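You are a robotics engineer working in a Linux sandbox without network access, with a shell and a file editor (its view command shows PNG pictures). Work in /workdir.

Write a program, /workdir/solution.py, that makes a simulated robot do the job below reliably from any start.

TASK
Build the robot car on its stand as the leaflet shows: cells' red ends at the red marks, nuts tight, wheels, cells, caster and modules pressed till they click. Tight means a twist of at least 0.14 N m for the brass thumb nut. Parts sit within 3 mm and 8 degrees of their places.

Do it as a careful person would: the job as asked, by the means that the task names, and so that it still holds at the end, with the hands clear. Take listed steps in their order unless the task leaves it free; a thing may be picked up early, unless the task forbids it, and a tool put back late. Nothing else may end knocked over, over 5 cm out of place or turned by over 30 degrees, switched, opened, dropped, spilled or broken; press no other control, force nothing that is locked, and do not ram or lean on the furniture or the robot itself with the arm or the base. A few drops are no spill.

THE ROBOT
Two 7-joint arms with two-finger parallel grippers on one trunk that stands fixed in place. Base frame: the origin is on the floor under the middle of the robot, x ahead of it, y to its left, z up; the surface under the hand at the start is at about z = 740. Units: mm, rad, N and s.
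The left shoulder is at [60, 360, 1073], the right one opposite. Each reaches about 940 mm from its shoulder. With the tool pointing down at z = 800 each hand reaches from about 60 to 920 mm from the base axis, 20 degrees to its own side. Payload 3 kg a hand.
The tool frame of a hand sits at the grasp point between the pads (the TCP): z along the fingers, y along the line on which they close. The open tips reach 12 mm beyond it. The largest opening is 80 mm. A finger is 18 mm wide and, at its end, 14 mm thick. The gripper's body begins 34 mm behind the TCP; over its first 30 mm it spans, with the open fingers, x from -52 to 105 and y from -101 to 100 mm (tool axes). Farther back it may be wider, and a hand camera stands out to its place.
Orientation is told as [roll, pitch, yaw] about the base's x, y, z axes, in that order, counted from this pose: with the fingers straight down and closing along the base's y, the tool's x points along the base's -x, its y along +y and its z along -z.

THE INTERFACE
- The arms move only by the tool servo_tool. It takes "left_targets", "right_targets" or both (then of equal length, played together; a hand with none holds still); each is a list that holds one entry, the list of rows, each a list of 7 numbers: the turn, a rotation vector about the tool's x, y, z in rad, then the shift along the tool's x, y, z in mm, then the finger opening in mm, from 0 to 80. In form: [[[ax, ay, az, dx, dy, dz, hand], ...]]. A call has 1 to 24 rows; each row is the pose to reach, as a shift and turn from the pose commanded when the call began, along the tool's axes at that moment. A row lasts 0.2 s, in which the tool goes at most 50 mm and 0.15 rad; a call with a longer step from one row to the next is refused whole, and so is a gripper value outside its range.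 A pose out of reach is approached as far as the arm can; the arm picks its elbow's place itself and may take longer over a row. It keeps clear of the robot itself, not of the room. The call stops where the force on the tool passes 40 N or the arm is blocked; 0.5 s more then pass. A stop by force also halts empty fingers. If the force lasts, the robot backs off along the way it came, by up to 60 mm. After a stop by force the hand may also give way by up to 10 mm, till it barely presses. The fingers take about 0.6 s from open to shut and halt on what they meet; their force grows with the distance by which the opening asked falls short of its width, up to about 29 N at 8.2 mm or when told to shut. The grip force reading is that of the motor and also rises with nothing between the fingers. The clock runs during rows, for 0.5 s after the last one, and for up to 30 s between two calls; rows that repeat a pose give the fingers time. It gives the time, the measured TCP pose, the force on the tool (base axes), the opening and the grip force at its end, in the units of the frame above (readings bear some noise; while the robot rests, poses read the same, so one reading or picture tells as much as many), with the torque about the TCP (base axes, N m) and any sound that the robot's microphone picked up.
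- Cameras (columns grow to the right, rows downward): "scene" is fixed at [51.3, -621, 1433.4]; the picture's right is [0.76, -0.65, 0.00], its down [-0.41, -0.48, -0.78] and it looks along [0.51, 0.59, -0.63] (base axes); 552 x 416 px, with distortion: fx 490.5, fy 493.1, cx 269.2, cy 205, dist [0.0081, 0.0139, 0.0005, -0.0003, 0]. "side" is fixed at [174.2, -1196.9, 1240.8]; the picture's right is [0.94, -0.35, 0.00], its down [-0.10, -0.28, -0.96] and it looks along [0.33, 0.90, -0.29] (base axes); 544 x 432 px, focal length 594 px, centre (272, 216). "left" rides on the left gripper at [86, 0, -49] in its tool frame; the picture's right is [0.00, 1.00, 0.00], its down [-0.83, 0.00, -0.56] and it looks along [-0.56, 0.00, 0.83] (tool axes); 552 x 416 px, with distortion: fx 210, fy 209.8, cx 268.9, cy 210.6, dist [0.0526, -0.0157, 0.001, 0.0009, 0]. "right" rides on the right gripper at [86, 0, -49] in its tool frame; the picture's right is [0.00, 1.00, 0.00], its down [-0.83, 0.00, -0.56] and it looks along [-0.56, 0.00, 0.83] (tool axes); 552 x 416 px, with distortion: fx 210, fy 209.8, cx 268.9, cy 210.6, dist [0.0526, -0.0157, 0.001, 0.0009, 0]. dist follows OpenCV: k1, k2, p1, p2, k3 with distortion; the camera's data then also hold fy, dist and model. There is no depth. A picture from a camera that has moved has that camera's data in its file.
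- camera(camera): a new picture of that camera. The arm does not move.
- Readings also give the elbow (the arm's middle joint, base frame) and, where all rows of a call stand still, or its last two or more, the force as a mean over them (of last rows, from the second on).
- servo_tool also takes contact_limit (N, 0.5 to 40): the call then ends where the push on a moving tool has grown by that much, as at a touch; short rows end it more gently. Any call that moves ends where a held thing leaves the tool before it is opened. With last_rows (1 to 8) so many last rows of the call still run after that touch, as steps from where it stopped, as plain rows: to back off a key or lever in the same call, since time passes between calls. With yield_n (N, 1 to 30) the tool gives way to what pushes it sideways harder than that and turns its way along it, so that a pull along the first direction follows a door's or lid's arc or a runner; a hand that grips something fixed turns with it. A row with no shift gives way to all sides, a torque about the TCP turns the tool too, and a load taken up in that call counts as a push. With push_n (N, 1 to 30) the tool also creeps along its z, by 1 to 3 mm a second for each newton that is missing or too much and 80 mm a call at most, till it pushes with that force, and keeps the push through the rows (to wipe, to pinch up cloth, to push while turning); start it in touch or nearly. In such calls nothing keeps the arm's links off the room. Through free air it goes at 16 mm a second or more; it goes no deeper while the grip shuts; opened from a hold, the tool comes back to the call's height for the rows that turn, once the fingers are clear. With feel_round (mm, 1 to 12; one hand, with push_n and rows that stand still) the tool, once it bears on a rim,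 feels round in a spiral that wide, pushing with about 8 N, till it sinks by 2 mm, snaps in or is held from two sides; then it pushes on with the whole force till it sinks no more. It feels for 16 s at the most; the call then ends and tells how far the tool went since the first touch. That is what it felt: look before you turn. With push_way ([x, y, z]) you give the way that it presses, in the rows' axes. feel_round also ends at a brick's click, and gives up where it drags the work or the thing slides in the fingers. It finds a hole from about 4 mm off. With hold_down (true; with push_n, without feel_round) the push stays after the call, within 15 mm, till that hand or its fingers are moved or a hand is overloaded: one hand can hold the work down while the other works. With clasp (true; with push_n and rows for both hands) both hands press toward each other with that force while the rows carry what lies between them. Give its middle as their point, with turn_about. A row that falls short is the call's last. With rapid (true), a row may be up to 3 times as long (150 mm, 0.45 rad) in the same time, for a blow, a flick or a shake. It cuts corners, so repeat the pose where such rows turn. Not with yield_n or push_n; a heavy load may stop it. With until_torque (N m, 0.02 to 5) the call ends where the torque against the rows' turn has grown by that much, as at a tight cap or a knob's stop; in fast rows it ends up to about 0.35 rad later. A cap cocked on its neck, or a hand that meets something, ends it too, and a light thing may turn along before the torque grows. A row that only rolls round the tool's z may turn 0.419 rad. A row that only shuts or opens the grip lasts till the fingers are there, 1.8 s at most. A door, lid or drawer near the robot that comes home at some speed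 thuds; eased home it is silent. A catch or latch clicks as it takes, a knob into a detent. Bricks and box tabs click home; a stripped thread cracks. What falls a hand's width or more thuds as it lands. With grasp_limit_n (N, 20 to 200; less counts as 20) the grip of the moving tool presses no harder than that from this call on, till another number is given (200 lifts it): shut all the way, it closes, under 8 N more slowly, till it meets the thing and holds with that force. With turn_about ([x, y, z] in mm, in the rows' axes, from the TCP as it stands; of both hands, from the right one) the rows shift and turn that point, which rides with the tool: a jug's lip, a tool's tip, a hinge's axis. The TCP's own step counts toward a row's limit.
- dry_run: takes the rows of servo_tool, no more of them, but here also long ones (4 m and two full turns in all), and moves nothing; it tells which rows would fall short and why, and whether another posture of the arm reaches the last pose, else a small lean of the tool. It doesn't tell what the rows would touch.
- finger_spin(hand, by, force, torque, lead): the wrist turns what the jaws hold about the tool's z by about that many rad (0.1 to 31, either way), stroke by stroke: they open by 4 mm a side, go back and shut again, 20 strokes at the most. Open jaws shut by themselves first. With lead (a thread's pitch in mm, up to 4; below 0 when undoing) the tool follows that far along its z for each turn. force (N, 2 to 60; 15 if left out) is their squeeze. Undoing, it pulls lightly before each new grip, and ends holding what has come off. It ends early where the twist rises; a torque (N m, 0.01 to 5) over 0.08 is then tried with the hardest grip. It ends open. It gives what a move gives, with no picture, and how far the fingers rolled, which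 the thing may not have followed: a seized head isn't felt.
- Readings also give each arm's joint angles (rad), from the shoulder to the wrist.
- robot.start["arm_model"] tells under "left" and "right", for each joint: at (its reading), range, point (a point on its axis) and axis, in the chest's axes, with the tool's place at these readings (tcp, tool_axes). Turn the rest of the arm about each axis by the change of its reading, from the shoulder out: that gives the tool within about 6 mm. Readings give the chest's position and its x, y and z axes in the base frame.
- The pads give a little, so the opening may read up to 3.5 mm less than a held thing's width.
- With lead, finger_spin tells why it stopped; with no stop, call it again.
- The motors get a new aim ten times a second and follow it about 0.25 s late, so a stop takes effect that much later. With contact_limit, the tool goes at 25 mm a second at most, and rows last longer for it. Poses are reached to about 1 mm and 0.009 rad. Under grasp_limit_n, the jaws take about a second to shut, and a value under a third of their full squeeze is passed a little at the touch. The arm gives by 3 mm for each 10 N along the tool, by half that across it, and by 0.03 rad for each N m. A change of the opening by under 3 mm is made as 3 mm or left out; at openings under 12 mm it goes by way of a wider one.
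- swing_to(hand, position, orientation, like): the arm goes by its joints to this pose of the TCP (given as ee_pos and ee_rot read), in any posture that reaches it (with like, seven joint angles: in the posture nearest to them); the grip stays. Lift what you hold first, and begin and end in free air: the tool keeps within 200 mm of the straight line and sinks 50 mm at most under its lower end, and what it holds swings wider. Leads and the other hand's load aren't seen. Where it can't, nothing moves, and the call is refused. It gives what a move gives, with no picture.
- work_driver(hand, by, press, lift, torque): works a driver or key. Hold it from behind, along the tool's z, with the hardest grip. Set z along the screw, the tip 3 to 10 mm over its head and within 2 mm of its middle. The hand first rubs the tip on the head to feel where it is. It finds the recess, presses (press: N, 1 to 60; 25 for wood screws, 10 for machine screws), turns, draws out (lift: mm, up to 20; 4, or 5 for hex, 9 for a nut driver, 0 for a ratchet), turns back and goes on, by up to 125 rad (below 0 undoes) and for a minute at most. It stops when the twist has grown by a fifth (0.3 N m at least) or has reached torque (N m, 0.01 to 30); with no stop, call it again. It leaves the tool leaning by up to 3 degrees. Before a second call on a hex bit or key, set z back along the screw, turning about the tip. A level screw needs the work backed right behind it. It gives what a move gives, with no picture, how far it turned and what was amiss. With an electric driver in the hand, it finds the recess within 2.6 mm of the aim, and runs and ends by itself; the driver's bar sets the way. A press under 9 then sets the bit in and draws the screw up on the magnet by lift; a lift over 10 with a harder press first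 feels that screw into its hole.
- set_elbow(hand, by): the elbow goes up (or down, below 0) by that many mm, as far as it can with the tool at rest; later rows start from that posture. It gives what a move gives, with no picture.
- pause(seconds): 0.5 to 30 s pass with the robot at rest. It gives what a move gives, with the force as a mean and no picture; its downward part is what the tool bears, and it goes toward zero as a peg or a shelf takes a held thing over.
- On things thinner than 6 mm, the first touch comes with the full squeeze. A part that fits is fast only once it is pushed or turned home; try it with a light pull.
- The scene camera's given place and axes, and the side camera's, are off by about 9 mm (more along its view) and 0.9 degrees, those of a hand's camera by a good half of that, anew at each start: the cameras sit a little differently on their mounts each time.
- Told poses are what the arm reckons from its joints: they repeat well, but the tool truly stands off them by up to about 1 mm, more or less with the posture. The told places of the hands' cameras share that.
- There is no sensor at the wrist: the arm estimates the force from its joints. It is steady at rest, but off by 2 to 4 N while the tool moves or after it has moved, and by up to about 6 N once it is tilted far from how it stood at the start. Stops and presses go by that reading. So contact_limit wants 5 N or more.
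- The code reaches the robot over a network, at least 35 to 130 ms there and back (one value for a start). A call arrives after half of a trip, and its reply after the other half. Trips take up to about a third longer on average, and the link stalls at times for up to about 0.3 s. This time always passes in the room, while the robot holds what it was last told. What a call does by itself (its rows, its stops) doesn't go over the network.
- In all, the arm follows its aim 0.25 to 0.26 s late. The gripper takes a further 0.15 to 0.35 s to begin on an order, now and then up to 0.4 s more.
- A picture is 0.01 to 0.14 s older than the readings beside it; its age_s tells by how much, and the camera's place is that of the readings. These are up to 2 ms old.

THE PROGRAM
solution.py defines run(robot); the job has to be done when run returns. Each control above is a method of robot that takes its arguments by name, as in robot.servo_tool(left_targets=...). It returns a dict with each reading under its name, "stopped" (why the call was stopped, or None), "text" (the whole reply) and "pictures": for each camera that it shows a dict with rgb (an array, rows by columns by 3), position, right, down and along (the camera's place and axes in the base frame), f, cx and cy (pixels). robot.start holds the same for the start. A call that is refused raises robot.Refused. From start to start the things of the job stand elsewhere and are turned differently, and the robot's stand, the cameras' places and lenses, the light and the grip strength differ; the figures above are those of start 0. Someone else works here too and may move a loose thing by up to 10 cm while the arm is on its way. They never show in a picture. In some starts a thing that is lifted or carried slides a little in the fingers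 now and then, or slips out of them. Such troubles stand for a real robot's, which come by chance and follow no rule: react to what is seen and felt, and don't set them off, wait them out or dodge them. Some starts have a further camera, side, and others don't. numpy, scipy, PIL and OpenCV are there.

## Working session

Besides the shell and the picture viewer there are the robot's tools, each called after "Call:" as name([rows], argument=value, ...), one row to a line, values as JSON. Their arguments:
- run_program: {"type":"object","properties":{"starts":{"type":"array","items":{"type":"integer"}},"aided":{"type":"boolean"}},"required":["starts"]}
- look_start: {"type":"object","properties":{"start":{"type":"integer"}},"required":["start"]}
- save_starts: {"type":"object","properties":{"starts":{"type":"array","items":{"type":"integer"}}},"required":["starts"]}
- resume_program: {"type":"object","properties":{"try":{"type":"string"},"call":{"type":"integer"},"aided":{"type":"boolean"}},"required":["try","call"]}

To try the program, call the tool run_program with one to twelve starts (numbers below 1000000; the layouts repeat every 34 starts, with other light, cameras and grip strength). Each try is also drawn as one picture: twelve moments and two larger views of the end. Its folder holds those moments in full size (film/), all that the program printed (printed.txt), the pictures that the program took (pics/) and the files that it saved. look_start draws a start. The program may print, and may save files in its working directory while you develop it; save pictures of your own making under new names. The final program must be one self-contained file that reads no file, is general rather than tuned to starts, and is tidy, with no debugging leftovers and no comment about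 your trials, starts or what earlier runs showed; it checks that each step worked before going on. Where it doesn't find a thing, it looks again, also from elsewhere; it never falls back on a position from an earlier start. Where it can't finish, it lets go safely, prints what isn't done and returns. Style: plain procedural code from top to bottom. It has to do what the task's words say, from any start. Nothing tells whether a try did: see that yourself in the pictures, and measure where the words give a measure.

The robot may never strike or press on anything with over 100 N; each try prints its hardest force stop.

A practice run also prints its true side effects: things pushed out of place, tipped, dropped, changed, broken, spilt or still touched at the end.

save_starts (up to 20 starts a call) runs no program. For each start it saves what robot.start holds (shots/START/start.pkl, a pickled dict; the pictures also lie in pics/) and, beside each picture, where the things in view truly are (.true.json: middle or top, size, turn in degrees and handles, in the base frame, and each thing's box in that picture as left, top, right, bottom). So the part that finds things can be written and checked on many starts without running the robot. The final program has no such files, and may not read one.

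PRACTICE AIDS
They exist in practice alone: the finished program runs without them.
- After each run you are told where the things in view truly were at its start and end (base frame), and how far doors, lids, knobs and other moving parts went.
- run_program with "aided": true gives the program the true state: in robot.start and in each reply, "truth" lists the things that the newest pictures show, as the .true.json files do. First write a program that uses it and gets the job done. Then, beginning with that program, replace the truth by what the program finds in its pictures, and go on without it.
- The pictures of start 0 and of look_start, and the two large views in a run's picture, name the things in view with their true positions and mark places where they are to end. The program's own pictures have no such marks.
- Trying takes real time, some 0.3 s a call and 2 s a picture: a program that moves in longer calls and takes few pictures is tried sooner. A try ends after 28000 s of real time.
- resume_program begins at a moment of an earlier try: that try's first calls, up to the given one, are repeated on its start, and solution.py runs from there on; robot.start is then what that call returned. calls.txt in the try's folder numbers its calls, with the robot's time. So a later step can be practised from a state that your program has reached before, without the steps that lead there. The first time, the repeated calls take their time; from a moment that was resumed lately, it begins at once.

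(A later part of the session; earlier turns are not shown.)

```bash
cd /workdir; ls; ls src dev; wc -l src/*; cat mk.sh
```

```text
__pycache__
dev
mk.sh
pics
runs
shots
solution.py
src
src_020
start0
tab.py
tab2.py
v
dev:
base0.py
car0.pkl
car1.pkl
car10.pkl
car11.pkl
car12.pkl
car13.pkl
car14.pkl
car15.pkl
car16.pkl
car17.pkl
car18.pkl
car19.pkl
car2.pkl
car20.pkl
car21.pkl
car22.pkl
car23.pkl
car24.pkl
car25.pkl
car26.pkl
car27.pkl
car28.pkl
car29.pkl
car3.pkl
car30.pkl
car31.pkl
car32.pkl
car33.pkl
car4.pkl
car5.pkl
car6.pkl
car7.pkl
car8.pkl
car9.pkl
config.json
d0.py
dbg.py
exp1.py
exp2.py
exp3.py
f_plan_old.txt
fit4.pkl
fit4c.pkl
fit5.pkl
geo.py
i_job_old.txt
kin0.py
leaf0.pkl
leaf1.pkl
leaf10.pkl
leaf11.pkl
leaf2.pkl
leaf3.pkl
leaf4.pkl
leaf5.pkl
leaf6.pkl
leaf7.pkl
leaf8.pkl
leaf9.pkl
lg.sh
lint.py
m0.pkl
mosaic.py
mount005.pkl
mounts.pkl
pm.py
sf.py
sheet.py
sheet2.py
sv.py
t1.py
t10.py
t11.py
t12.py
t13.py
t14.py
t15.py
t16.py
t17.py
t18.py
t19.py
t2.py
t20.py
t21.py
t22.py
t23.py
t24.py
t25.py
t26.py
t27.py
t28.py
t29.py
t3.py
t30.py
t31.py
t32.py
t32.txt
t33.py
t34.py
t35.py
t36.py
t37.py
t38.py
t39.py
t4.py
t40.py
t5.py
t6.py
t7.py
t8.py
t9.py
things0.pkl
things1.pkl
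things10.pkl
things11.pkl
things2.pkl
things3.pkl
things4.pkl
things5.pkl
things6.pkl
things7.pkl
things8.pkl
things9.pkl
tmp.pkl
vt.py
w0.pkl
w1.pkl
w10.pkl
w11.pkl
w12.pkl
w13.pkl
w14.pkl
w15.pkl
w16.pkl
w17.pkl
w18.pkl
w19.pkl
w2.pkl
w20.pkl
w21.pkl
w22.pkl
w23.pkl
w24.pkl
w25.pkl
w26.pkl
w27.pkl
w28.pkl
w29.pkl
w3.pkl
w30.pkl
w31.pkl
w32.pkl
w33.pkl
w4.pkl
w5.pkl
w6.pkl
w7.pkl
w8.pkl
w9.pkl
zoom.py

src:
a_geom.py
b_models.py
b_steps.py
c_render.py
d_find.py
e_arm.py
f_plan.py
g_move.py
h_track.py
i_job.py
   159 src/a_geom.py
   148 src/b_models.py
    29 src/b_steps.py
   194 src/c_render.py
   373 src/d_find.py
   184 src/e_arm.py
   317 src/f_plan.py
   174 src/g_move.py
   239 src/h_track.py
   367 src/i_job.py
  2184 total
#!/bin/bash
cd /workdir; cat src/*.py dev/dbg.py > solution.py; [ -n "$1" ] && echo "$1" > dev/config.json; python -m py_compile solution.py && cat dev/config.json
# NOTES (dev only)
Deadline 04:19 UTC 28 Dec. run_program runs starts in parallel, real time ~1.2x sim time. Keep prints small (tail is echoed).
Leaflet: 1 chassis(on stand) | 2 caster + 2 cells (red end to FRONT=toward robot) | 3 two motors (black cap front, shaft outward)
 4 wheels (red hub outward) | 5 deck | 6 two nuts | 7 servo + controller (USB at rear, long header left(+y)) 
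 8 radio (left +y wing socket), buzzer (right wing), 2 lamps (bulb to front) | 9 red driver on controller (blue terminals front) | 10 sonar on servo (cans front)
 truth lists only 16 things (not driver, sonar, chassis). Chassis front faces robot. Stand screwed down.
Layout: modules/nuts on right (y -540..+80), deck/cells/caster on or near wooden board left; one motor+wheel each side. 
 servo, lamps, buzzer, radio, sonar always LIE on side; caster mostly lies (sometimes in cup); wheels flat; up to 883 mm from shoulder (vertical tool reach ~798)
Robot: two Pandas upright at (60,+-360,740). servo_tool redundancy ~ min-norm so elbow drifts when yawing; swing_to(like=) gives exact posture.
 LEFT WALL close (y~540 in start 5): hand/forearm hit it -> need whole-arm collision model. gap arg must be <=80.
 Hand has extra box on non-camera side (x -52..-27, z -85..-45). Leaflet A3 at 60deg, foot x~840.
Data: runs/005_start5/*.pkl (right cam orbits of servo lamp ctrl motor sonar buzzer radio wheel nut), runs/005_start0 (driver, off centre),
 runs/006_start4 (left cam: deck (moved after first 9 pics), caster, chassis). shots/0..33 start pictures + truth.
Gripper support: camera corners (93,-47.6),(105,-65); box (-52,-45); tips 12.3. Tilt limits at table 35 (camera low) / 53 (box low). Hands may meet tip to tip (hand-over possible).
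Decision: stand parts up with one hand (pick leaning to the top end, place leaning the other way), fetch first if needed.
Models final in src/b_models.py. Finger model + nominal mount N gives camera mount to .3mm/.2deg (needs good init; sigma>3 diverges). Told camera vs told tool differ ~1mm in base frame.
```

```bash
cd /workdir; cat src/i_job.py
```

```text
# ---------------------------------------------------------------- taking and putting down

def has_room(world, arm, tool, opening, cloud):
    """Whether the hand can stand in a pose without touching anything."""
    return min(hand_gap(world, tool, opening, cloud), table_gaps(tool[None], opening)[0]) > 0 and wrist_reach(arm, tool[None])[0] < LONGEST + 1


def take_aim(world, thing, plan):
    """Brings the open hand over a part and measures where that lies. Gives the pose in which to grip it."""
    arm, kind = plan["arm"], thing["kind"]
    set_fingers(world, arm, plan["width"] + 24)
    swing(world, arm, plan["above"])
    views = two_views(world, arm, middle_at(thing))
    if not spot_again(world, thing, views, 25 + 0.6 * radius_of(kind)):
        show(views, thing, [])
        raise Setback("it is not where it was")
    lean = 3 if kind in ASKEW else 0.4
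    thing["pose"], agreement = refine(world, thing, views, (2, 2, 0.6, lean, lean, 4))
    thing["pose"] = same_twin(kind, thing["pose"], plan["pose"])
    log("found", agreement, inverse(plan["pose"]) @ thing["pose"])
    if gap_between(kind, thing["pose"], plan["pose"]) > 8 or not has_room(world, arm, thing["pose"] @ plan["grip"], plan["opening"], cloud_without(world, thing)):
        show(views, thing, [])
        raise Setback("it lies otherwise than thought")
    arm["order"] = plan["opening"]
    glide(world, arm, shift(z=22) @ thing["pose"] @ plan["grip"])
    views.append(look(world, arm))
    if not is_there(world, thing, views[-1]):
        show(views, thing, [])
        raise Setback("it has been moved")
    before = thing["pose"]
    thing["pose"], agreement = refine(world, thing, views, (1, 1, 0.4, lean, lean, 2), (1.2, 1, 1))
    thing["pose"] = same_twin(kind, thing["pose"], plan["pose"])
    log("hover", agreement, inverse(before) @ thing["pose"])
    show(views, thing, neighbours(world, thing))
    return thing["pose"] @ plan["grip"]


def pick(world, thing, plan):
    arm, kind = plan["arm"], thing["kind"]
    goal = take_aim(world, thing, plan)
    glide(world, arm, shift(z=16) @ goal)
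    reply = glide(world, arm, goal, pace=4, contact_limit=7)
    log("down", bool(reply["stopped"]), inverse(goal) @ arm["tool"], arm["force"])
    if (arm["tool"] - goal)[2, 3] > 2:
        raise Setback("the fingers met something")
    off = inverse(arm["tool"]) @ goal
    set_fingers(world, arm, 0)
    log("shut", arm["opening"], plan["width"], inverse(goal) @ arm["tool"], arm["force"])
    if not plan["width"] - 3.5 < arm["opening"] < (plan["opening"] - 2 if plan["askew"] else plan["width"] + 1.5):
        set_fingers(world, arm, plan["opening"])
        raise Setback("the fingers did not take it as planned")
    gripped = frame(off[:3, 3] * (1, 0, 1), turn_of(off) * (0, 1, 0)) @ inverse(plan["grip"])
    thing.update({"state": "held", "in hand": gripped, "gripped": gripped, "width": plan["width"], "taken at": arm["tool"]})
    arm["load"] = thing
    lift(world, arm, 4, pace=4)
    view = look(world, arm)
    thing["first seen"], thing["first agreement"] = in_hand(arm, view, gripped)
    log("first", thing["first agreement"], rel(kind, thing["first seen"], gripped))
    show_load([view], arm)
    glide(world, arm, shift(z=RISE) @ goal, pace=15)


def let_go(world, arm, opening):
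    thing, arm["load"] = arm["load"], None
    thing.update(pose=arm["tool"] @ thing["in hand"], state="loose")
    set_fingers(world, arm, opening)


def lay_down(world, arm, goal, opening):
    """Lowers the held part till it rests, lets it go and sees how it came to lie."""
    thing = arm["load"]
    glide(world, arm, shift(z=14) @ goal)
    reply = glide(world, arm, shift(z=-0.3) @ goal, pace=1.5, contact_limit=5)
    log("set", bool(reply["stopped"]), (arm["tool"] - goal)[:3, 3], arm["force"])
    let_go(world, arm, opening)
    lift(world, arm, 20, pace=8)
    glide(world, arm, shift(z=RISE) @ goal)
    thing["pose"] = before = settled(world, thing["kind"], thing["pose"])
    views = [look(world, arm)]
    spot_again(world, thing, views, 40)
    log("rests", inverse(before) @ same_twin(thing["kind"], thing["pose"], before))
    show(views, thing, [])


def set_down(world, thing, plan):
    """Takes the held part to its free spot."""
    arm = plan["arm"]
    swing(world, arm, plan["over"])
    if not plan["askew"]:
        views = [look(world, arm)]
        locate_load(arm, views[0])
        show_load(views, arm)
    goal = plan["goal"] @ inverse(thing["in hand"])
    if not has_room(world, arm, goal, plan["opening"], cloud_without(world, thing)):
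        goal = plan["goal"] @ plan["grip"]
    thing.setdefault("spots", []).append(goal[:2, 3])
    lay_down(world, arm, goal, plan["opening"])


def recover(world, plan):
    """After a setback: lifts the hand clear, and puts what it holds back where it came from."""
    arm = plan["arm"]
    height = TABLE + 85 - arm["tool"][2, 3] + 45 * (length((arm["tool"] - world["car"]["pose"])[:2, 3]) < 130)
    if height > 5:
        glide(world, arm, shift(z=height) @ arm["tool"], pace=5, contact_limit=15)
    if arm["load"]:
        swing(world, arm, plan["above"])
        lay_down(world, arm, arm["load"]["taken at"], plan["opening"])


# ---------------------------------------------------------------- fitting

def push(world, arm, way, force, aside=np.zeros(3), **options):
    turn = arm["tool"][:3, :3]
    return play(world, arm, [[0, 0, 0, *(aside @ turn), arm["order"]]] * 7, push_n=force, push_way=(way @ turn).tolist(), **options)


def press(world, arm, way, clicks, goal):
    """Pushes straight, harder by steps, till a further click is heard; then eases off."""
    start = arm["tool"][:3, 3]
    for force in (5, 9, 13, 17, 21, 25, 30):
        if world["clicks"] > clicks:
            break
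        drift = start - arm["tool"][:3, 3]
        reply = push(world, arm, way, force, drift - way * (drift @ way))
        log("  press", force, reply["stopped"], (arm["tool"] - goal)[:3, 3], arm["force"], arm["opening"])
    push(world, arm, way, 1)
    log("  eased", (arm["tool"] - goal)[:3, 3], arm["force"])


def line_up(world, thing, step, plan, views):
    """Holds a part just short of its seat. Gives the hand's pose with the part at home."""
    arm, host, way = plan["arm"], step["host"], step["way"]
    for back in (5, 2):
        goal = host["pose"] @ plan["seat"] @ inverse(thing["in hand"])
        if not has_room(world, arm, frame(-way * (step["short"] + 0.5)) @ goal, plan["width"] + 2, cloud_without(world, thing)):
            raise Setback("it has slid in the fingers")
        near = frame(-way * (step["depth"] + back)) @ goal
        if back == 2:
            settle(world, arm, near)
            log("aim", inverse(near) @ arm["tool"], arm["force"])
            return goal
        if way[2] == 0 and arm["tool"][2, 3] > near[2, 3] + 35:
            glide(world, arm, shift(z=35) @ near)
        glide(world, arm, near, pace=20)
        view = look(world, arm)
        locate_load(arm, view)
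        locate_host(world, host, views + [view] * (thing["kind"] != "deck"))
        show(views + [view], host, neighbours(world, host))
        show_load([view], arm)


def slide_in(world, step, arm, goal):
    """Moves the held part into its seat till it bears, feeling round if it lands on the rim. Tells whether it has entered."""
    way, clicks = step["way"], world["clicks"]
    rim = max(step["depth"] - 2, step["short"] + 1.5) if step["kind"] != "deck" else 2
    reply = glide(world, arm, frame(-way * step["short"]) @ goal, pace=1.5, contact_limit=6)
    log("in", bool(reply["stopped"]), (arm["tool"] - goal)[:3, 3], arm["force"])
    if (goal - arm["tool"])[:3, 3] @ way > rim and world["clicks"] == clicks:
        reply = push(world, arm, way, 10, feel_round=3)
        log("feel", reply["stopped"], reply["text"].split("chest axes")[-1][60:], (arm["tool"] - goal)[:3, 3], arm["force"])
    return (goal - arm["tool"])[:3, 3] @ way <= rim or world["clicks"] > clicks


def nut_grip(nut, closing, lean):
    """A tool pose on a nut, with the grasp point on its axis."""
    tool = hand_pose(nut[:3, 3], closing, Z, lean)
    return shift(*(nut - tool)[:2, 3], nut[2, 3] + GRIPS["nut"][3][0][1] - lowest_tip(tool, Z, 20)) @ tool


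def turn_by_strokes(world, arm, turn):
    """Turns a nut with the hand leaning, for a stud that the upright hand can't reach."""
    yaws = np.arange(70, -71, -5)
    tools = np.array([frame(arm["tool"][:3, 3]) @ spin(Z, yaw) @ frame(turn=arm["tool"][:3, :3]) for yaw in yaws])
    reached = solve_joints(arm, tools, np.tile(arm["joints"], (len(tools), 1)))[1] & (wrist_reach(arm, tools) < LONGEST - 4)
    if reached.sum() < 5:
        raise Setback("there is no room to turn it")
    first, last = tools[reached][[0, -1]]
    stroke = np.radians(np.ptp(yaws[reached]))
    log("strokes", np.degrees(stroke))
    for k in range(int(turn / stroke) + 1):
        sunk = [shift(z=-min(PITCH * count * stroke / (2 * np.pi), THREAD * turn / 39)) for count in (k, k + 1)]
        glide(world, arm, sunk[0] @ first)
        set_fingers(world, arm, 0)
        reply = glide(world, arm, sunk[1] @ last)
        log("  stroke", k, (arm["tool"] - sunk[1] @ last)[:3, 3], arm["force"], np.array(reply[arm["side"] + "_moment"]) * 10, arm["opening"])
        set_fingers(world, arm, GRIPS["nut"][1] + 8)
    glide(world, arm, sunk[1] @ tools[reached][reached.sum() // 2])


def screw_down(world, arm, thing):
    """Turns a nut that sits on its stud till the twist tells that it is tight."""
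    tools = [nut_grip(thing["pose"], arm["tool"][:3, 1] * (1, 1, 0) / length(arm["tool"][:2, 1]), lean) for lean in (0, 20, -20)]
    reach = wrist_reach(arm, np.array(tools))
    upright = reach[0] < LONGEST
    settle(world, arm, tools[0 if upright else reach.argmin()])
    for attempt in range(5):
        if upright:
            reply = order(world, "finger_spin", hand=arm["side"], by=31, force=15, torque=0.16, lead=PITCH)
            log("spin", reply["stopped"], [k for k in reply if "_" not in k], reply["text"].split("chest axes")[-1][60:], (arm["tool"] - tools[0])[:3, 3])
            if not reply["stopped"]:
                continue
        else:
            turn_by_strokes(world, arm, 4 if attempt else 42)
        reply = order(world, "finger_spin", hand=arm["side"], by=1 if upright else 0.3, force=30, torque=0.2)
        log("tighten", reply["stopped"], reply["text"].split("chest axes")[-1][60:], (arm["tool"] - tools[0])[:3, 3])
        if "twist" in (reply["stopped"] or ""):
            return True
    return False


def press_with_tips(world, arm, thing, clicks):
    """Presses a part that lies loose in its seat down with the shut fingertips."""
    points = cloud_of([thing])[1:]
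    top = points[points[:, 2] > points[:, 2].max() - 1]
    tool = hand_pose(np.r_[top[:, :2].mean(0), top[:, 2].max() + 8.9], Y * np.sign(arm["tool"][1, 1]), Z, 0)
    glide(world, arm, shift(z=25) @ tool)
    set_fingers(world, arm, 0)
    reply = glide(world, arm, tool, pace=2, contact_limit=6)
    log("touch", bool(reply["stopped"]), (arm["tool"] - tool)[:3, 3], arm["force"])
    press(world, arm, -Z, clicks, tool)
    glide(world, arm, shift(z=25) @ tool, pace=8)


def sits_home(world, arm, thing, step):
    """Looks whether a part sits in its seat. Its pose is set to what is seen if it does not."""
    kind = thing["kind"]
    set_fingers(world, arm, 80)
    views = two_views(world, arm, seat_of(step)[:3, 3])
    locate_host(world, step["host"], views)
    thing["pose"] = seat = seat_of(step)
    pose, agreement = refine(world, thing, views, (2, 2, 3, 3, 3, 3), (2, 1.5, 1.2, 1, 1))
    log("check", agreement, inverse(seat) @ same_twin(kind, pose, seat))
    show(views, thing, neighbours(world, thing))
    return gap_between(kind, pose, seat) < 3


def put_in(world, thing, step, plan, views):
    """Takes the held part to its seat and makes it fast there."""
    arm, kind, way, clicks = plan["arm"], thing["kind"], step["way"], world["clicks"]
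    swing(world, arm, plan["over"])
    if kind != "deck":
        views = two_views(world, arm, seat_of(step)[:3, 3])
        locate_load(arm, views[0])
        locate_host(world, step["host"], views)
    for _ in range(3):
        goal = line_up(world, thing, step, plan, views)
        if slide_in(world, step, arm, goal):
            if kind in ("cell", "motor", "deck", "nut"):
                break
            press(world, arm, way, clicks, goal)
            if world["clicks"] > clicks:
                break
        glide(world, arm, frame(-way * (step["depth"] + 5)) @ goal, pace=3, contact_limit=15)
    else:
        raise Setback("it would not go in")
    let_go(world, arm, plan["width"] + (8 if kind == "nut" else 4))
    fast = screw_down(world, arm, thing) if kind == "nut" else True
    if way[2] == 0:
        glide(world, arm, frame(-way * 12) @ arm["tool"], pace=8)
    lift(world, arm, 25, pace=8)
    thing.update(pose=seat_of(step), state="fitted")
    if kind == "cell":
        for _ in range(2):
            if world["clicks"] == clicks:
                press_with_tips(world, arm, thing, clicks)
        fast = world["clicks"] > clicks
    lift(world, arm, 35)
    home = sits_home(world, arm, thing, step)
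    log("RESULT", step["name"], "fast", fast, "clicks", world["clicks"] - clicks, "home", home)


# ---------------------------------------------------------------- the job

def move_part(world, thing, plan, step=None):
    """Carries a plan out. Tells whether it went through."""
    log_plan(step, plan)
    try:
        views = []
        if "seat" in plan and thing["kind"] == "deck":
            set_fingers(world, plan["arm"], 80)
            swing(world, plan["arm"], plan["over"])
            views = two_views(world, plan["arm"], seat_of(step)[:3, 3])
            locate_host(world, step["host"], views)
        pick(world, thing, plan)
        if "seat" in plan:
            put_in(world, thing, step, plan, views)
        else:
            set_down(world, thing, plan)
        return True
    except Setback as setback:
        log("SETBACK", setback)
        recover(world, plan)
        return False


def fetch(world, thing):
    """Moves a part to a free spot, if that can be done."""
    for _ in range(4):
        if thing["state"] == "lost":
            hunt(world, thing["kind"], thing)
        plan = plan_fetch(world, thing)
        if plan is None or move_part(world, thing, plan):
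            return plan is not None
    return False


def make_room(world, thing):
    """Moves the nearest neighbour of a part out of the way."""
    near = cKDTree(cloud_of([thing])[1:])
    others = [(near.query(cloud_of([other])[1::5])[0].min(), other) for other in world["things"] if other["state"] == "loose" and other is not thing]
    return any(gap < 90 and fetch(world, other) for gap, other in sorted(others, key=lambda pair: pair[0]))


def do_step(world, step):
    """Fits one part, with all that has to be done for it first. Gives that part."""
    for _ in range(14):
        try:
            for other in in_the_way(world, step):
                fetch(world, other)
            thing = next_part(world, step)
            if thing is None or thing["state"] == "lost":
                hunt(world, step["kind"], thing)
                continue
            if thing["kind"] == "motor":
                thing["home"] = seat_of(step)
            plan = plan_move(world, thing, step)
            if plan is None and not make_room(world, thing):
                log("NO PLAN")
                return None
            if plan and move_part(world, thing, plan, step) and thing["state"] == "fitted":
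                return thing
        except Setback as setback:
            log("SETBACK outer", setback)
            if any(arm["load"] for arm in world["arms"].values()):
                return None
    return None


def begin(robot):
    world = {"robot": robot, "arms": {side: arm_from(robot.start, side) for side in ("left", "right")}, "things": [], "done": {}, "clicks": 0}
    note(world, robot.start)
    survey(world, 0)
    world["done"]["chassis"] = world["car"]
    return world


def run(robot):
    world = begin(robot)
    if len(world["done"]) == 1:
        checkpoint(world, {"name": "prepare"})
        for thing in shut_in_later(world, leaflet_steps()):
            fetch(world, thing)
    for step in leaflet_steps():
        if step["name"] in world["done"] or step["host"] not in world["done"]:
            continue
        checkpoint(world, step)
        step["host"] = world["done"][step["host"]]
        thing = do_step(world, step)
        if thing:
            world["done"][step["name"]] = thing
    checkpoint(world, {"name": "end"})
    for arm in world["arms"].values():
        swing(world, arm, arm["parked"])
    print("not done:", [step["name"] for step in leaflet_steps() if step["name"] not in world["done"]])
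```

```bash
cd /workdir; cat src/a_geom.py src/b_models.py src/b_steps.py
```

```text
import functools
import itertools

import cv2
import numpy as np
from scipy.linalg import block_diag
from scipy.spatial import ConvexHull, cKDTree
from scipy.spatial.transform import Rotation

TABLE = 740.0
X, Y, Z = np.eye(3)


# ---------------------------------------------------------------- poses

def frame(place=(0, 0, 0), turn=(0, 0, 0)):
    """A 4 x 4 pose from a place and a rotation (matrix or rotation vector)."""
    pose = np.eye(4)
    pose[:3, :3] = turn if np.ndim(turn) == 2 else cv2.Rodrigues(np.array(turn, float))[0]
    pose[:3, 3] = place
    return pose


def shift(x=0.0, y=0.0, z=0.0):
    return frame((x, y, z))


def spin(axis, degrees):
    return frame(turn=np.radians(degrees) * np.asarray(axis, float))


def inverse(pose):
    return np.linalg.inv(pose)


def carry(pose, points):
    return np.asarray(points) @ pose[:3, :3].T + pose[:3, 3]


def turn_of(pose):
    return Rotation.from_matrix(pose[:3, :3]).as_rotvec()


def heading(vector):
    return float(np.degrees(np.arctan2(vector[1], vector[0])))


def length(vector):
    return float(np.linalg.norm(vector))


def cross_matrix(v):
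    return np.array([[0, -v[2], v[1]], [v[2], 0, -v[0]], [-v[1], v[0], 0.0]])


def adjoint(pose):
    """Maps a small move (shift, turn) from a pose's own axes to its parent's."""
    turn = pose[:3, :3]
    return np.block([[turn, cross_matrix(pose[:3, 3]) @ turn], [np.zeros((3, 3)), turn]])


# ---------------------------------------------------------------- convex solids

def solid(normals, reach, faces, low, high, colour):
    normals = np.array(normals, float)
    size = np.linalg.norm(normals, axis=1)
    return {"normals": normals / size[:, None], "reach": np.array(reach) / size, "faces": np.array(faces),
            "corners": np.array(list(itertools.product(*zip(low, high))), float), "colour": colour}


def box(xs, ys, zs, colour, bevel=0.0, cuts=()):
    """A box. All edges may be bevelled; a cut (normal, depth) chamfers one edge."""
    low, high = np.sort([xs, ys, zs]).T
    normals = [X, Y, Z, -X, -Y, -Z]
    depths = [0.0] * 6
    if bevel:
        cuts = [(a + b, bevel) for a, b in itertools.combinations(normals, 2) if a @ b == 0]
    for normal, depth in cuts:
        normals.append(np.array(normal, float))
        depths.append(depth)
    reach = [np.maximum(n * low, n * high).sum() - d for n, d in zip(normals, depths)]
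    return solid(normals, reach, range(len(normals)), low, high, colour)


def rounded(xs, ys, zs, radius, colour):
    """A box with all its edges rounded, so that only its outline shows."""
    low, high = np.sort([xs, ys, zs]).T
    normals = np.array([n for n in itertools.product((-1, -0.41, 0, 0.41, 1), repeat=3) if np.abs(n).max() == 1])
    reach = np.maximum(normals * (low + radius), normals * (high - radius)).sum(1) + radius * np.linalg.norm(normals, axis=1)
    return solid(normals, reach, [0] * len(normals), low, high, colour)


def lathe(profile, colour, sides=20, smooth=False):
    """A convex body of revolution about z, from (radius, z) pairs going upward."""
    angles = np.arange(sides) * 2 * np.pi / sides
    fit = (2 + np.cos(np.pi / sides)) / 3
    normals, reach, faces = [-Z, Z], [-profile[0][1], profile[-1][1]], [0, 1]
    for k, ((r0, z0), (r1, z1)) in enumerate(zip(profile, profile[1:])):
        normals += [(np.cos(a) * (z1 - z0), np.sin(a) * (z1 - z0), (r0 - r1) * fit) for a in angles]
        reach += [(r0 * (z1 - z0) + z0 * (r0 - r1)) * fit] * sides
        faces += [2 if smooth else 2 + k] * sides
    r = max(radius for radius, _ in profile)
    return solid(normals, reach, faces, (-r, -r, profile[0][1]), (r, r, profile[-1][1]), colour)


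def rod(radius, z0, z1, colour, sides=20):
    return lathe([(radius, z0), (radius, z1)], colour, sides)


def ball(radius, colour):
    angles = np.radians(np.linspace(-80, 80, 7))
    return lathe(list(zip(radius * 1.015 * np.cos(angles), radius * 1.015 * np.sin(angles))), colour, 14, True)


def placed(pose, body):
    normals = body["normals"] @ pose[:3, :3].T
    return dict(body, normals=normals, reach=body["reach"] + normals @ pose[:3, 3], corners=carry(pose, body["corners"]))


def socket(x, y, half_x, half_y, wall, z0, z1, colour, chamfer):
    """Four walls round a pocket, chamfered on the inside."""
    walls = []
    for s in (1, -1):
        walls.append(box((x + s * half_x, x + s * (half_x + wall)), (y - half_y - wall, y + half_y + wall), (z0, z1),
                         colour, cuts=[((-s, 0, 1), chamfer)]))
        walls.append(box((x - half_x - wall, x + half_x + wall), (y + s * half_y, y + s * (half_y + wall)), (z0, z1),
                         colour, cuts=[((0, -s, 1), chamfer)]))
    return walls


def hull(points, colour):
    planes = np.unique(ConvexHull(points).equations.round(4), axis=0)
    return dict(solid(planes[:, :3], -planes[:, 3], range(len(planes)), (0, 0, 0), (0, 0, 0), colour), corners=np.array(points, float))


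def depth_in(body, points):
    """How far points lie outside a solid; below 0 inside."""
    return (np.inner(body["normals"], points).T - body["reach"]).T.max(0)


def within(points, corners, margin):
    """The points that lie in the box round some corners."""
    for k, (low, high) in enumerate(zip(corners.min(0) - margin, corners.max(0) + margin)):
        points = points[(points[:, k] > low) & (points[:, k] < high)]
    return points


def skin(model, spacing):
    """Points all over the surface of a model."""
    points = []
    for body in model:
        low, high = body["corners"].min(0), body["corners"].max(0)
        grid = np.stack(np.meshgrid(*[np.linspace(a, b, 2 + int((b - a) / spacing)) for a, b in zip(low, high)]), -1).reshape(-1, 3)
        middle = (low + high) / 2
        rays = grid[((grid == low) | (grid == high)).any(1)] - middle
        points.append(middle + rays / (rays @ body["normals"].T / (body["reach"] - body["normals"] @ middle)).max(1)[:, None])
    points = np.concatenate(points)
    buried = np.any([depth_in(body, points) < -0.3 for body in model], 0)
    return points[~buried]


# ---------------------------------------------------------------- the things
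# A part's axes are the car's once it is fitted: x to the rear, y to the robot's left, z up.
# The car's origin lies on the chassis plate, midway between its studs. Colours are told against the table's.

BLACK, WHITE, SILVER, WOOD = (0.22, 0.24, 0.27), (1.1, 1.18, 1.28), (0.95, 1.02, 1.1), (1.0, 0.78, 0.52)
RED, ORANGE, YELLOW, BRASS = (0.95, 0.27, 0.29), (1.3, 0.68, 0.39), (1.15, 0.98, 0.3), (0.9, 0.73, 0.24)
GREEN, TEAL, PURPLE = (0.22, 0.48, 0.35), (0.27, 0.85, 0.86), (0.58, 0.4, 0.85)
NAVY, BLUE, GREY = (0.3, 0.47, 1.15), (0.28, 0.54, 0.98), (0.6, 0.6, 0.6)
ALONG_X, ALONG_Y = spin(Y, 90), spin(X, -90)
PLATE, POST, DECK, PITCH, THREAD = 26.6, 22.9, 3.6, 0.8, 5.0


def chassis_model():
    model = [box((-107.7, 60.5), (-51.7, 51.7), (-2.4, 0), BLUE), placed(shift(-86.9), rod(9.7, -1, 0.03, BLACK, 24)),
             box((-29, 41.3), (-25.1, 25.1), (0, 0.3), BLACK), box((-29, 41.3), (-2.3, 2.3), (0, 9.75), BLACK)]
    model += socket(6.15, 0, 32.2, 22.2, 3, 0, 9.8, BLACK, 0.8)
    for s in (1, -1):
        model += [box((50 * s - 5.25, 50 * s + 5.25), (-19.7, 19.7), (0, POST), BLUE),
                  placed(shift(50 * s), lathe([(2.3, POST), (2.3, 38.8), (1.5, 40.3)], SILVER, 12, True)),
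                  box((-107.7, -22.3), (51.7 * s, 49.6 * s), (0, 9.1), BLUE), box((29, 37), (51.7 * s, 49.15 * s), (0, 8.4), BLUE),
                  box((-21.8, -9.8), (11.2 * s, 13.8 * s), (0, 0.4), RED), box((-17.1, -14.5), (6.5 * s, 18.5 * s), (0, 0.41), RED),
                  box((-33.25, -29.1), (4.5 * s, 20.5 * s), (0, 9.65), RED)]
        for end, d in ((-22.3, 1), (46.7, -1)):
            legs = (end + 0.05 * d, end + 8.6 * d)
            model += [box((end, end + 2.55 * d), (26.85 * s, 51.7 * s), (0, 18.1), BLUE, cuts=[((d, 0, 1), 1.3)]),
                      box(legs, (26.85 * s, 29.4 * s), (0, 18.1), BLUE, cuts=[((0, s, 1), 1.3)]),
                      box(legs, (51.7 * s, 49.15 * s), (0, 18.1), BLUE, cuts=[((0, -s, 1), 1.3)])]
        model += [box((-116.1, -109.6), (22.7 * s, 38.3 * s), (-PLATE, 1.5), WOOD), box((62.2, 68.8), (22.7 * s, 38.3 * s), (-PLATE, 1.5), WOOD),
                  box((-61.8, -34.3), (52.3 * s, 60.4 * s), (-PLATE, 1.5), WOOD), box((-109.5, 62.1), (22.7 * s, 37.9 * s), (-PLATE, -2.6), WOOD),
                  box((-60.5, -34.6), (60.4 * s, 85.9 * s), (-PLATE, 2 - PLATE), SILVER)]
    return model


def deck_model():
    model = [box((-108.5, 60.5), (-29, 29), (0, DECK), WHITE), box((-19.2, 38.4), (-52.2, 52.2), (0.01, DECK - 0.01), WHITE)]
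    model += [placed(shift(x), rod(2.85, 1, DECK + 0.03, BLACK, 16)) for x in (-50, 50)]
    for end, d in ((-35.8, 1), (35, -1)):
        model.append(box((end, end + 2 * d), (-29, 29), (DECK, 7.6), WHITE))
        model += [box((end + 0.05 * d, end + 10.5 * d), (29 * s, 27 * s), (DECK, 7.6), WHITE) for s in (1, -1)]
    for x, y, half_x, half_y in ((-78.7, 0, 6.2, 11.7), (-99.3, 19.8, 6.2, 6.2), (-99.3, -19.8, 6.2, 6.2),
                                 (-3.3, 39.9, 9.15, 5.15), (-3.3, -39.9, 7.2, 7.2)):
        model += socket(x, y, half_x, half_y, 2.05, DECK, 9, BLACK, 1.2)
    return model


def board_model():
    """The wooden board with the caster's cup, in the axes of the deck that lies on it."""
    cup = [rod(14.8, -12, 8, WOOD), rod(10, 0, 8.03, BLACK)]
    return [box((-123, 75), (-60, 149), (-18, -12), WOOD)] + [placed(shift(36, 112), body) for body in cup]


@functools.cache
def finger_models(opening):
    def slab(rows, colour):
        return hull([(s * x, opening / 2 + y, z) for x, ys, z in rows for y in ys for s in (1, -1)], colour)

    finger = [slab([(8.7, (0, 9.4), -5.45), (8.7, (0, 9.4), 9.3), (5.7, (0, 9.4), 12.3)], BLACK),
              slab([(8.9, (9.4, 14.05), -5.8), (8.9, (9.4, 14.05), 9.3), (5.9, (9.4, 14.05), 12.3)], WHITE),
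              slab([(8.9, (7.95, 15.55), -5.8), (10.15, (17.7, 25.4), -22.75)], WHITE),
              box((-10.15, 10.15), (opening / 2 + 11.8, opening / 2 + 25.4), (-42, -22.8), WHITE)]
    return finger + [placed(spin(Z, 180), body) for body in finger]


MODELS = {
    "chassis": chassis_model(),
    "deck": deck_model(),
    "board": board_model(),
    "leaflet": [hull([(x, y, z) for x, z in ((0, 0), (150, 260), (170, 0)) for y in (-212, 212)], WHITE)],
    "motor": [rounded((-4.3, 31.7), (-9.35, 9.35), (-11, 11), 2.3, YELLOW), rounded((-16.1, -3.5), (-8.9, 8.9), (-10.5, 10.5), 4.4, YELLOW),
              rounded((-26.8, -16.6), (-8, 8), (-10, 10), 3.7, SILVER), rounded((-31.7, -27.7), (-9.3, 9.3), (-11, 11), 1.6, BLACK),
              placed(shift(21) @ ALONG_Y, lathe([(2.55, 9), (2.55, 22), (1.55, 23.5)], WHITE, 12, True))],
    "wheel": [rod(28.85, 0, 19.2, BLACK, 30), rod(21.7, 18, 19.3, WHITE, 30), rod(19.9, 18, 19.35, GREY, 30), rod(5.7, 18, 19.6, RED)],
    "caster": [rod(13.9, 0, 2.9, WHITE, 24), lathe([(8.95, 2.9), (8.95, 15.6), (8, 16.6)], WHITE),
               lathe([(7.4, -12.5), (9.35, -10.5), (9.35, 0)], WHITE), placed(shift(z=-12), ball(6.7, SILVER))],
    "cell": [placed(ALONG_X, body) for body in (rod(9, -22.4, 31.1, TEAL), rod(9, -31, -22.4, RED), rod(8.5, -31.8, 32.2, SILVER),
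                                                rod(3.3, -32.8, -31.8, SILVER, 12))],
    "nut": [rod(10.65, 3.8, 14, BRASS), rod(6.55, 0, 3.8, BRASS), rod(2.75, 13, 14.05, BLACK, 12)],
    "servo": [box((-6, 6), (-11.45, 11.45), (0, 22.7), NAVY, 0.4), box((-5.9, 5.9), (-15.5, 15.5), (16, 17.9), NAVY),
              rod(5.25, 22.7, 26.8, WHITE), box((-8.3, 8.3), (-10.5, 10.5), (26.9, 29), WHITE)]
             + socket(0, 0, 6.25, 8.4, 2.25, 26.8, 33.9, WHITE, 1.3),
    "controller": [box((-33.3, 33.3), (-26.3, 26.3), (0, 4.1), BLACK), box((-33.3, 33.3), (-26.3, 26.3), (4.1, 6), GREEN),
                   box((20.1, 32.8), (-0.3, 11.8), (6, 13.5), SILVER, 0.5), placed(shift(27.1, -14.1), rod(2.7, 6, 12.5, NAVY, 12)),
                   placed(shift(-5.9) @ spin(Z, 45), box((-6, 6), (-6, 6), (6, 7.2), BLACK))]
                  + socket(-6, 22, 21.3, 2.25, 2.1, 6, 14.3, BLACK, 1.2) + socket(-6, -22, 13.3, 2.25, 2.1, 6, 14.3, BLACK, 1.2),
    "driver": [box((-24, 24), (-25.8, 25.8), (7.9, 9.4), RED), box((-21, 21), (20, 24), (0, 7.9), BLACK),
               box((-13, 13), (-24, -20), (0, 7.9), BLACK), box((-7.6, 12.1), (-10.1, 10.1), (9.4, 13.4), BLACK)]
              + [box((-7.65, 12.15), (y - 0.73, y + 0.73), (9.4, 25.3), BLACK) for y in np.linspace(-10.1, 10.1, 6)]
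              + [box((-22.7, -14.6), (9.5 * s, 20.4 * s), (9.4, 18.5), BLUE, 0.5) for s in (1, -1)],
    "radio": [box((-8.8, 8.8), (-5, 5), (0, 7), BLACK), box((-9, 9), (-0.7, 0.7), (7, 32.8), PURPLE), box((-6.9, 6.9), (-3.15, 3.15), (9.3, 22.8), SILVER)],
    "buzzer": [box((-6.9, 6.9), (-6.9, 6.9), (0, 6.9), BLACK), lathe([(6.8, 6.9), (6.8, 18), (5.8, 18.95)], BLACK), rod(5.25, 18, 19.05, WHITE)],
    "lamp": [box((-5.95, 5.95), (-5.95, 5.95), (0, 20.9), ORANGE, 0.4), placed(shift(-6.75, 0, 14.45), ball(4.55, WHITE))],
    "sonar": [box((-5.8, 5.8), (-7.9, 7.9), (0, 8), BLACK), box((3.6, 5.3), (-22.45, 22.45), (8, 28.9), BLUE)]
             + [placed(shift(0, y, 18.4) @ ALONG_X, rod(8, -8.3, 3.6, SILVER)) for y in (13, -13)],
}
SKINS = {kind: skin(model, 8 if kind in ("board", "leaflet") else 3) for kind, model in MODELS.items()}

# The colour that gives a kind away, and the ways it can rest: each with the turn after which it looks the same, and how odd it is.
LEVEL, OVER = np.eye(4), spin(X, 180)
KINDS = {
    "chassis": (BLUE, [(LEVEL, 360, 0)]),
    "deck": (WHITE, [(LEVEL, 360, 0)]),
    "motor": (YELLOW, [(LEVEL, 360, 0), (OVER, 360, 0), (spin(X, 90), 360, 0.1), (spin(Y, -15) @ spin(X, -90), 360, 0.15)]),
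    "controller": (GREEN, [(LEVEL, 360, 0)]),
    "driver": (RED, [(LEVEL, 360, 0)]),
    "wheel": (BLACK, [(LEVEL, 1, 0), (OVER, 1, 0.25), (spin(X, 90), 360, 0.25)]),
    "cell": (TEAL, [(LEVEL, 360, 0)]),
    "sonar": (BLUE, [(spin(Y, -90), 360, 0), (spin(Y, 91.4), 360, 0.03), (LEVEL, 360, 0.05)]),
    "servo": (NAVY, [(spin(Y, 84.7), 360, 0), (LEVEL, 180, 0.05), (spin(X, 76), 360, 0.1), (OVER, 180, 0.1)]),
    "lamp": (ORANGE, [(spin(X, 90), 360, 0), (spin(X, -90), 360, 0), (spin(Y, 90), 360, 0.03), (spin(Y, -70), 360, 0.08), (LEVEL, 360, 0.05)]),
    "radio": (PURPLE, [(spin(X, 96.7), 360, 0), (LEVEL, 180, 0.05)]),
    "nut": (BRASS, [(LEVEL, 1, 0), (OVER, 1, 0.1), (spin(X, 90), 360, 0.1)]),
    "buzzer": (BLACK, [(spin(X, 90), 360, 0), (LEVEL, 90, 0.05)]),
    "caster": (WHITE, [(spin(X, 90), 360, 0), (spin(X, 110), 360, 0), (spin(X, 66), 360, 0), (LEVEL, 1, 0), (OVER, 1, 0.1)]),
}
ROUND = {"caster": Z, "cell": X, "wheel": Z, "nut": Z}
ASKEW = ("cell", "caster")
UNMISTAKABLE = ("deck", "wheel", "controller")
SYMMETRY = {"servo": 180, "radio": 180, "buzzer": 90}
# The turns of a lamp that move nothing but its bulb.
LAMP_TURNS = [flip @ spin(Z, turn) for flip in (LEVEL, shift(z=20.9) @ OVER) for turn in range(0, 360, 90)]


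def same_twin(kind, pose, like):
    """Of the poses in which a part looks the same, the one nearest to another."""
    if kind in ROUND:
        turn = Rotation.from_matrix((inverse(pose) @ like)[:3, :3]).as_quat()
        return pose @ spin(ROUND[kind], np.degrees(2 * np.arctan2(turn[:3] @ ROUND[kind], turn[3])))
    return max((pose @ spin(Z, turn) for turn in range(0, 360, SYMMETRY.get(kind, 360))), key=lambda twin: (twin * like)[:3, :3].sum())


def gap_between(kind, pose, other):
    """The most that any point of a part moves from one pose to another."""
    points = SKINS[kind][::5]
    return np.linalg.norm(carry(same_twin(kind, pose, other), points) - carry(other, points), axis=1).max()


def angle_between(kind, pose, other):
    return np.degrees(length(turn_of(same_twin(kind, pose, other) @ inverse(other))))


def tilt_between(kind, pose, other):
    """By how many degrees a part must be tipped to rest in one way instead of the other."""
    if kind in ROUND:
        return abs(np.diff(np.degrees(np.arccos(np.clip([pose[2, :3] @ ROUND[kind], other[2, :3] @ ROUND[kind]], -1, 1))))[0])
    turns = range(0, 360, SYMMETRY.get(kind, 360))
    return np.degrees(np.arccos(min(1, max(max(-1, (pose @ spin(Z, turn))[2, :3] @ other[2, :3]) for turn in turns))))


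# ---------------------------------------------------------------- the leaflet

def leaflet_steps():
    """Each part with what it goes onto, its seat there, the way and depth it goes in, and how far short of home the hand lets go."""
    def step(name, kind, host, seat, depth, short=0.0, way=-Z, **more):
        return dict(more, name=name, kind=kind, host=host, seat=seat, depth=depth, short=short, way=way)

    return [
        step("caster", "caster", "chassis", shift(-86.9), 15, 1.0),
        step("left cell", "cell", "chassis", shift(6.15, 12.5, 9.4), 9, 5.5),
        step("right cell", "cell", "chassis", shift(6.15, -12.5, 9.4), 9, 10.0, rolls=(10, 15, 20)),
        step("left motor", "motor", "chassis", shift(12.25, 39.25, 11.2), 18, 4.0),
        step("right motor", "motor", "chassis", shift(12.25, -39.25, 11.2) @ spin(X, 180), 18, 4.0),
        step("left wheel", "wheel", "left motor", shift(21, 15) @ ALONG_Y, 9, way=-Y, rolls=(0, 8, -8, 16, -16)),
        step("right wheel", "wheel", "right motor", shift(21, 15) @ ALONG_Y, 9, way=Y, rolls=(0, 8, -8, 16, -16)),
        step("deck", "deck", "chassis", shift(z=POST), 17.4),
        step("front nut", "nut", "deck", shift(-50, 0, DECK), 13.8),
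        step("rear nut", "nut", "deck", shift(50, 0, DECK), 13.8),
        step("servo", "servo", "deck", shift(-78.7, 0, DECK), 5.4),
        step("controller", "controller", "deck", shift(-0.4, 0, DECK), 4),
        step("radio", "radio", "deck", shift(-3.3, 39.9, DECK), 5.4),
        step("buzzer", "buzzer", "deck", shift(-3.3, -39.9, DECK), 5.4),
        step("left lamp", "lamp", "deck", shift(-99.3, 19.8, DECK), 5.4),
        step("right lamp", "lamp", "deck", shift(-99.3, -19.8, DECK), 5.4),
        step("driver", "driver", "controller", shift(-6, 0, 6), 8.3),
        step("sonar", "sonar", "servo", shift(z=29), 4.9),
    ]
```

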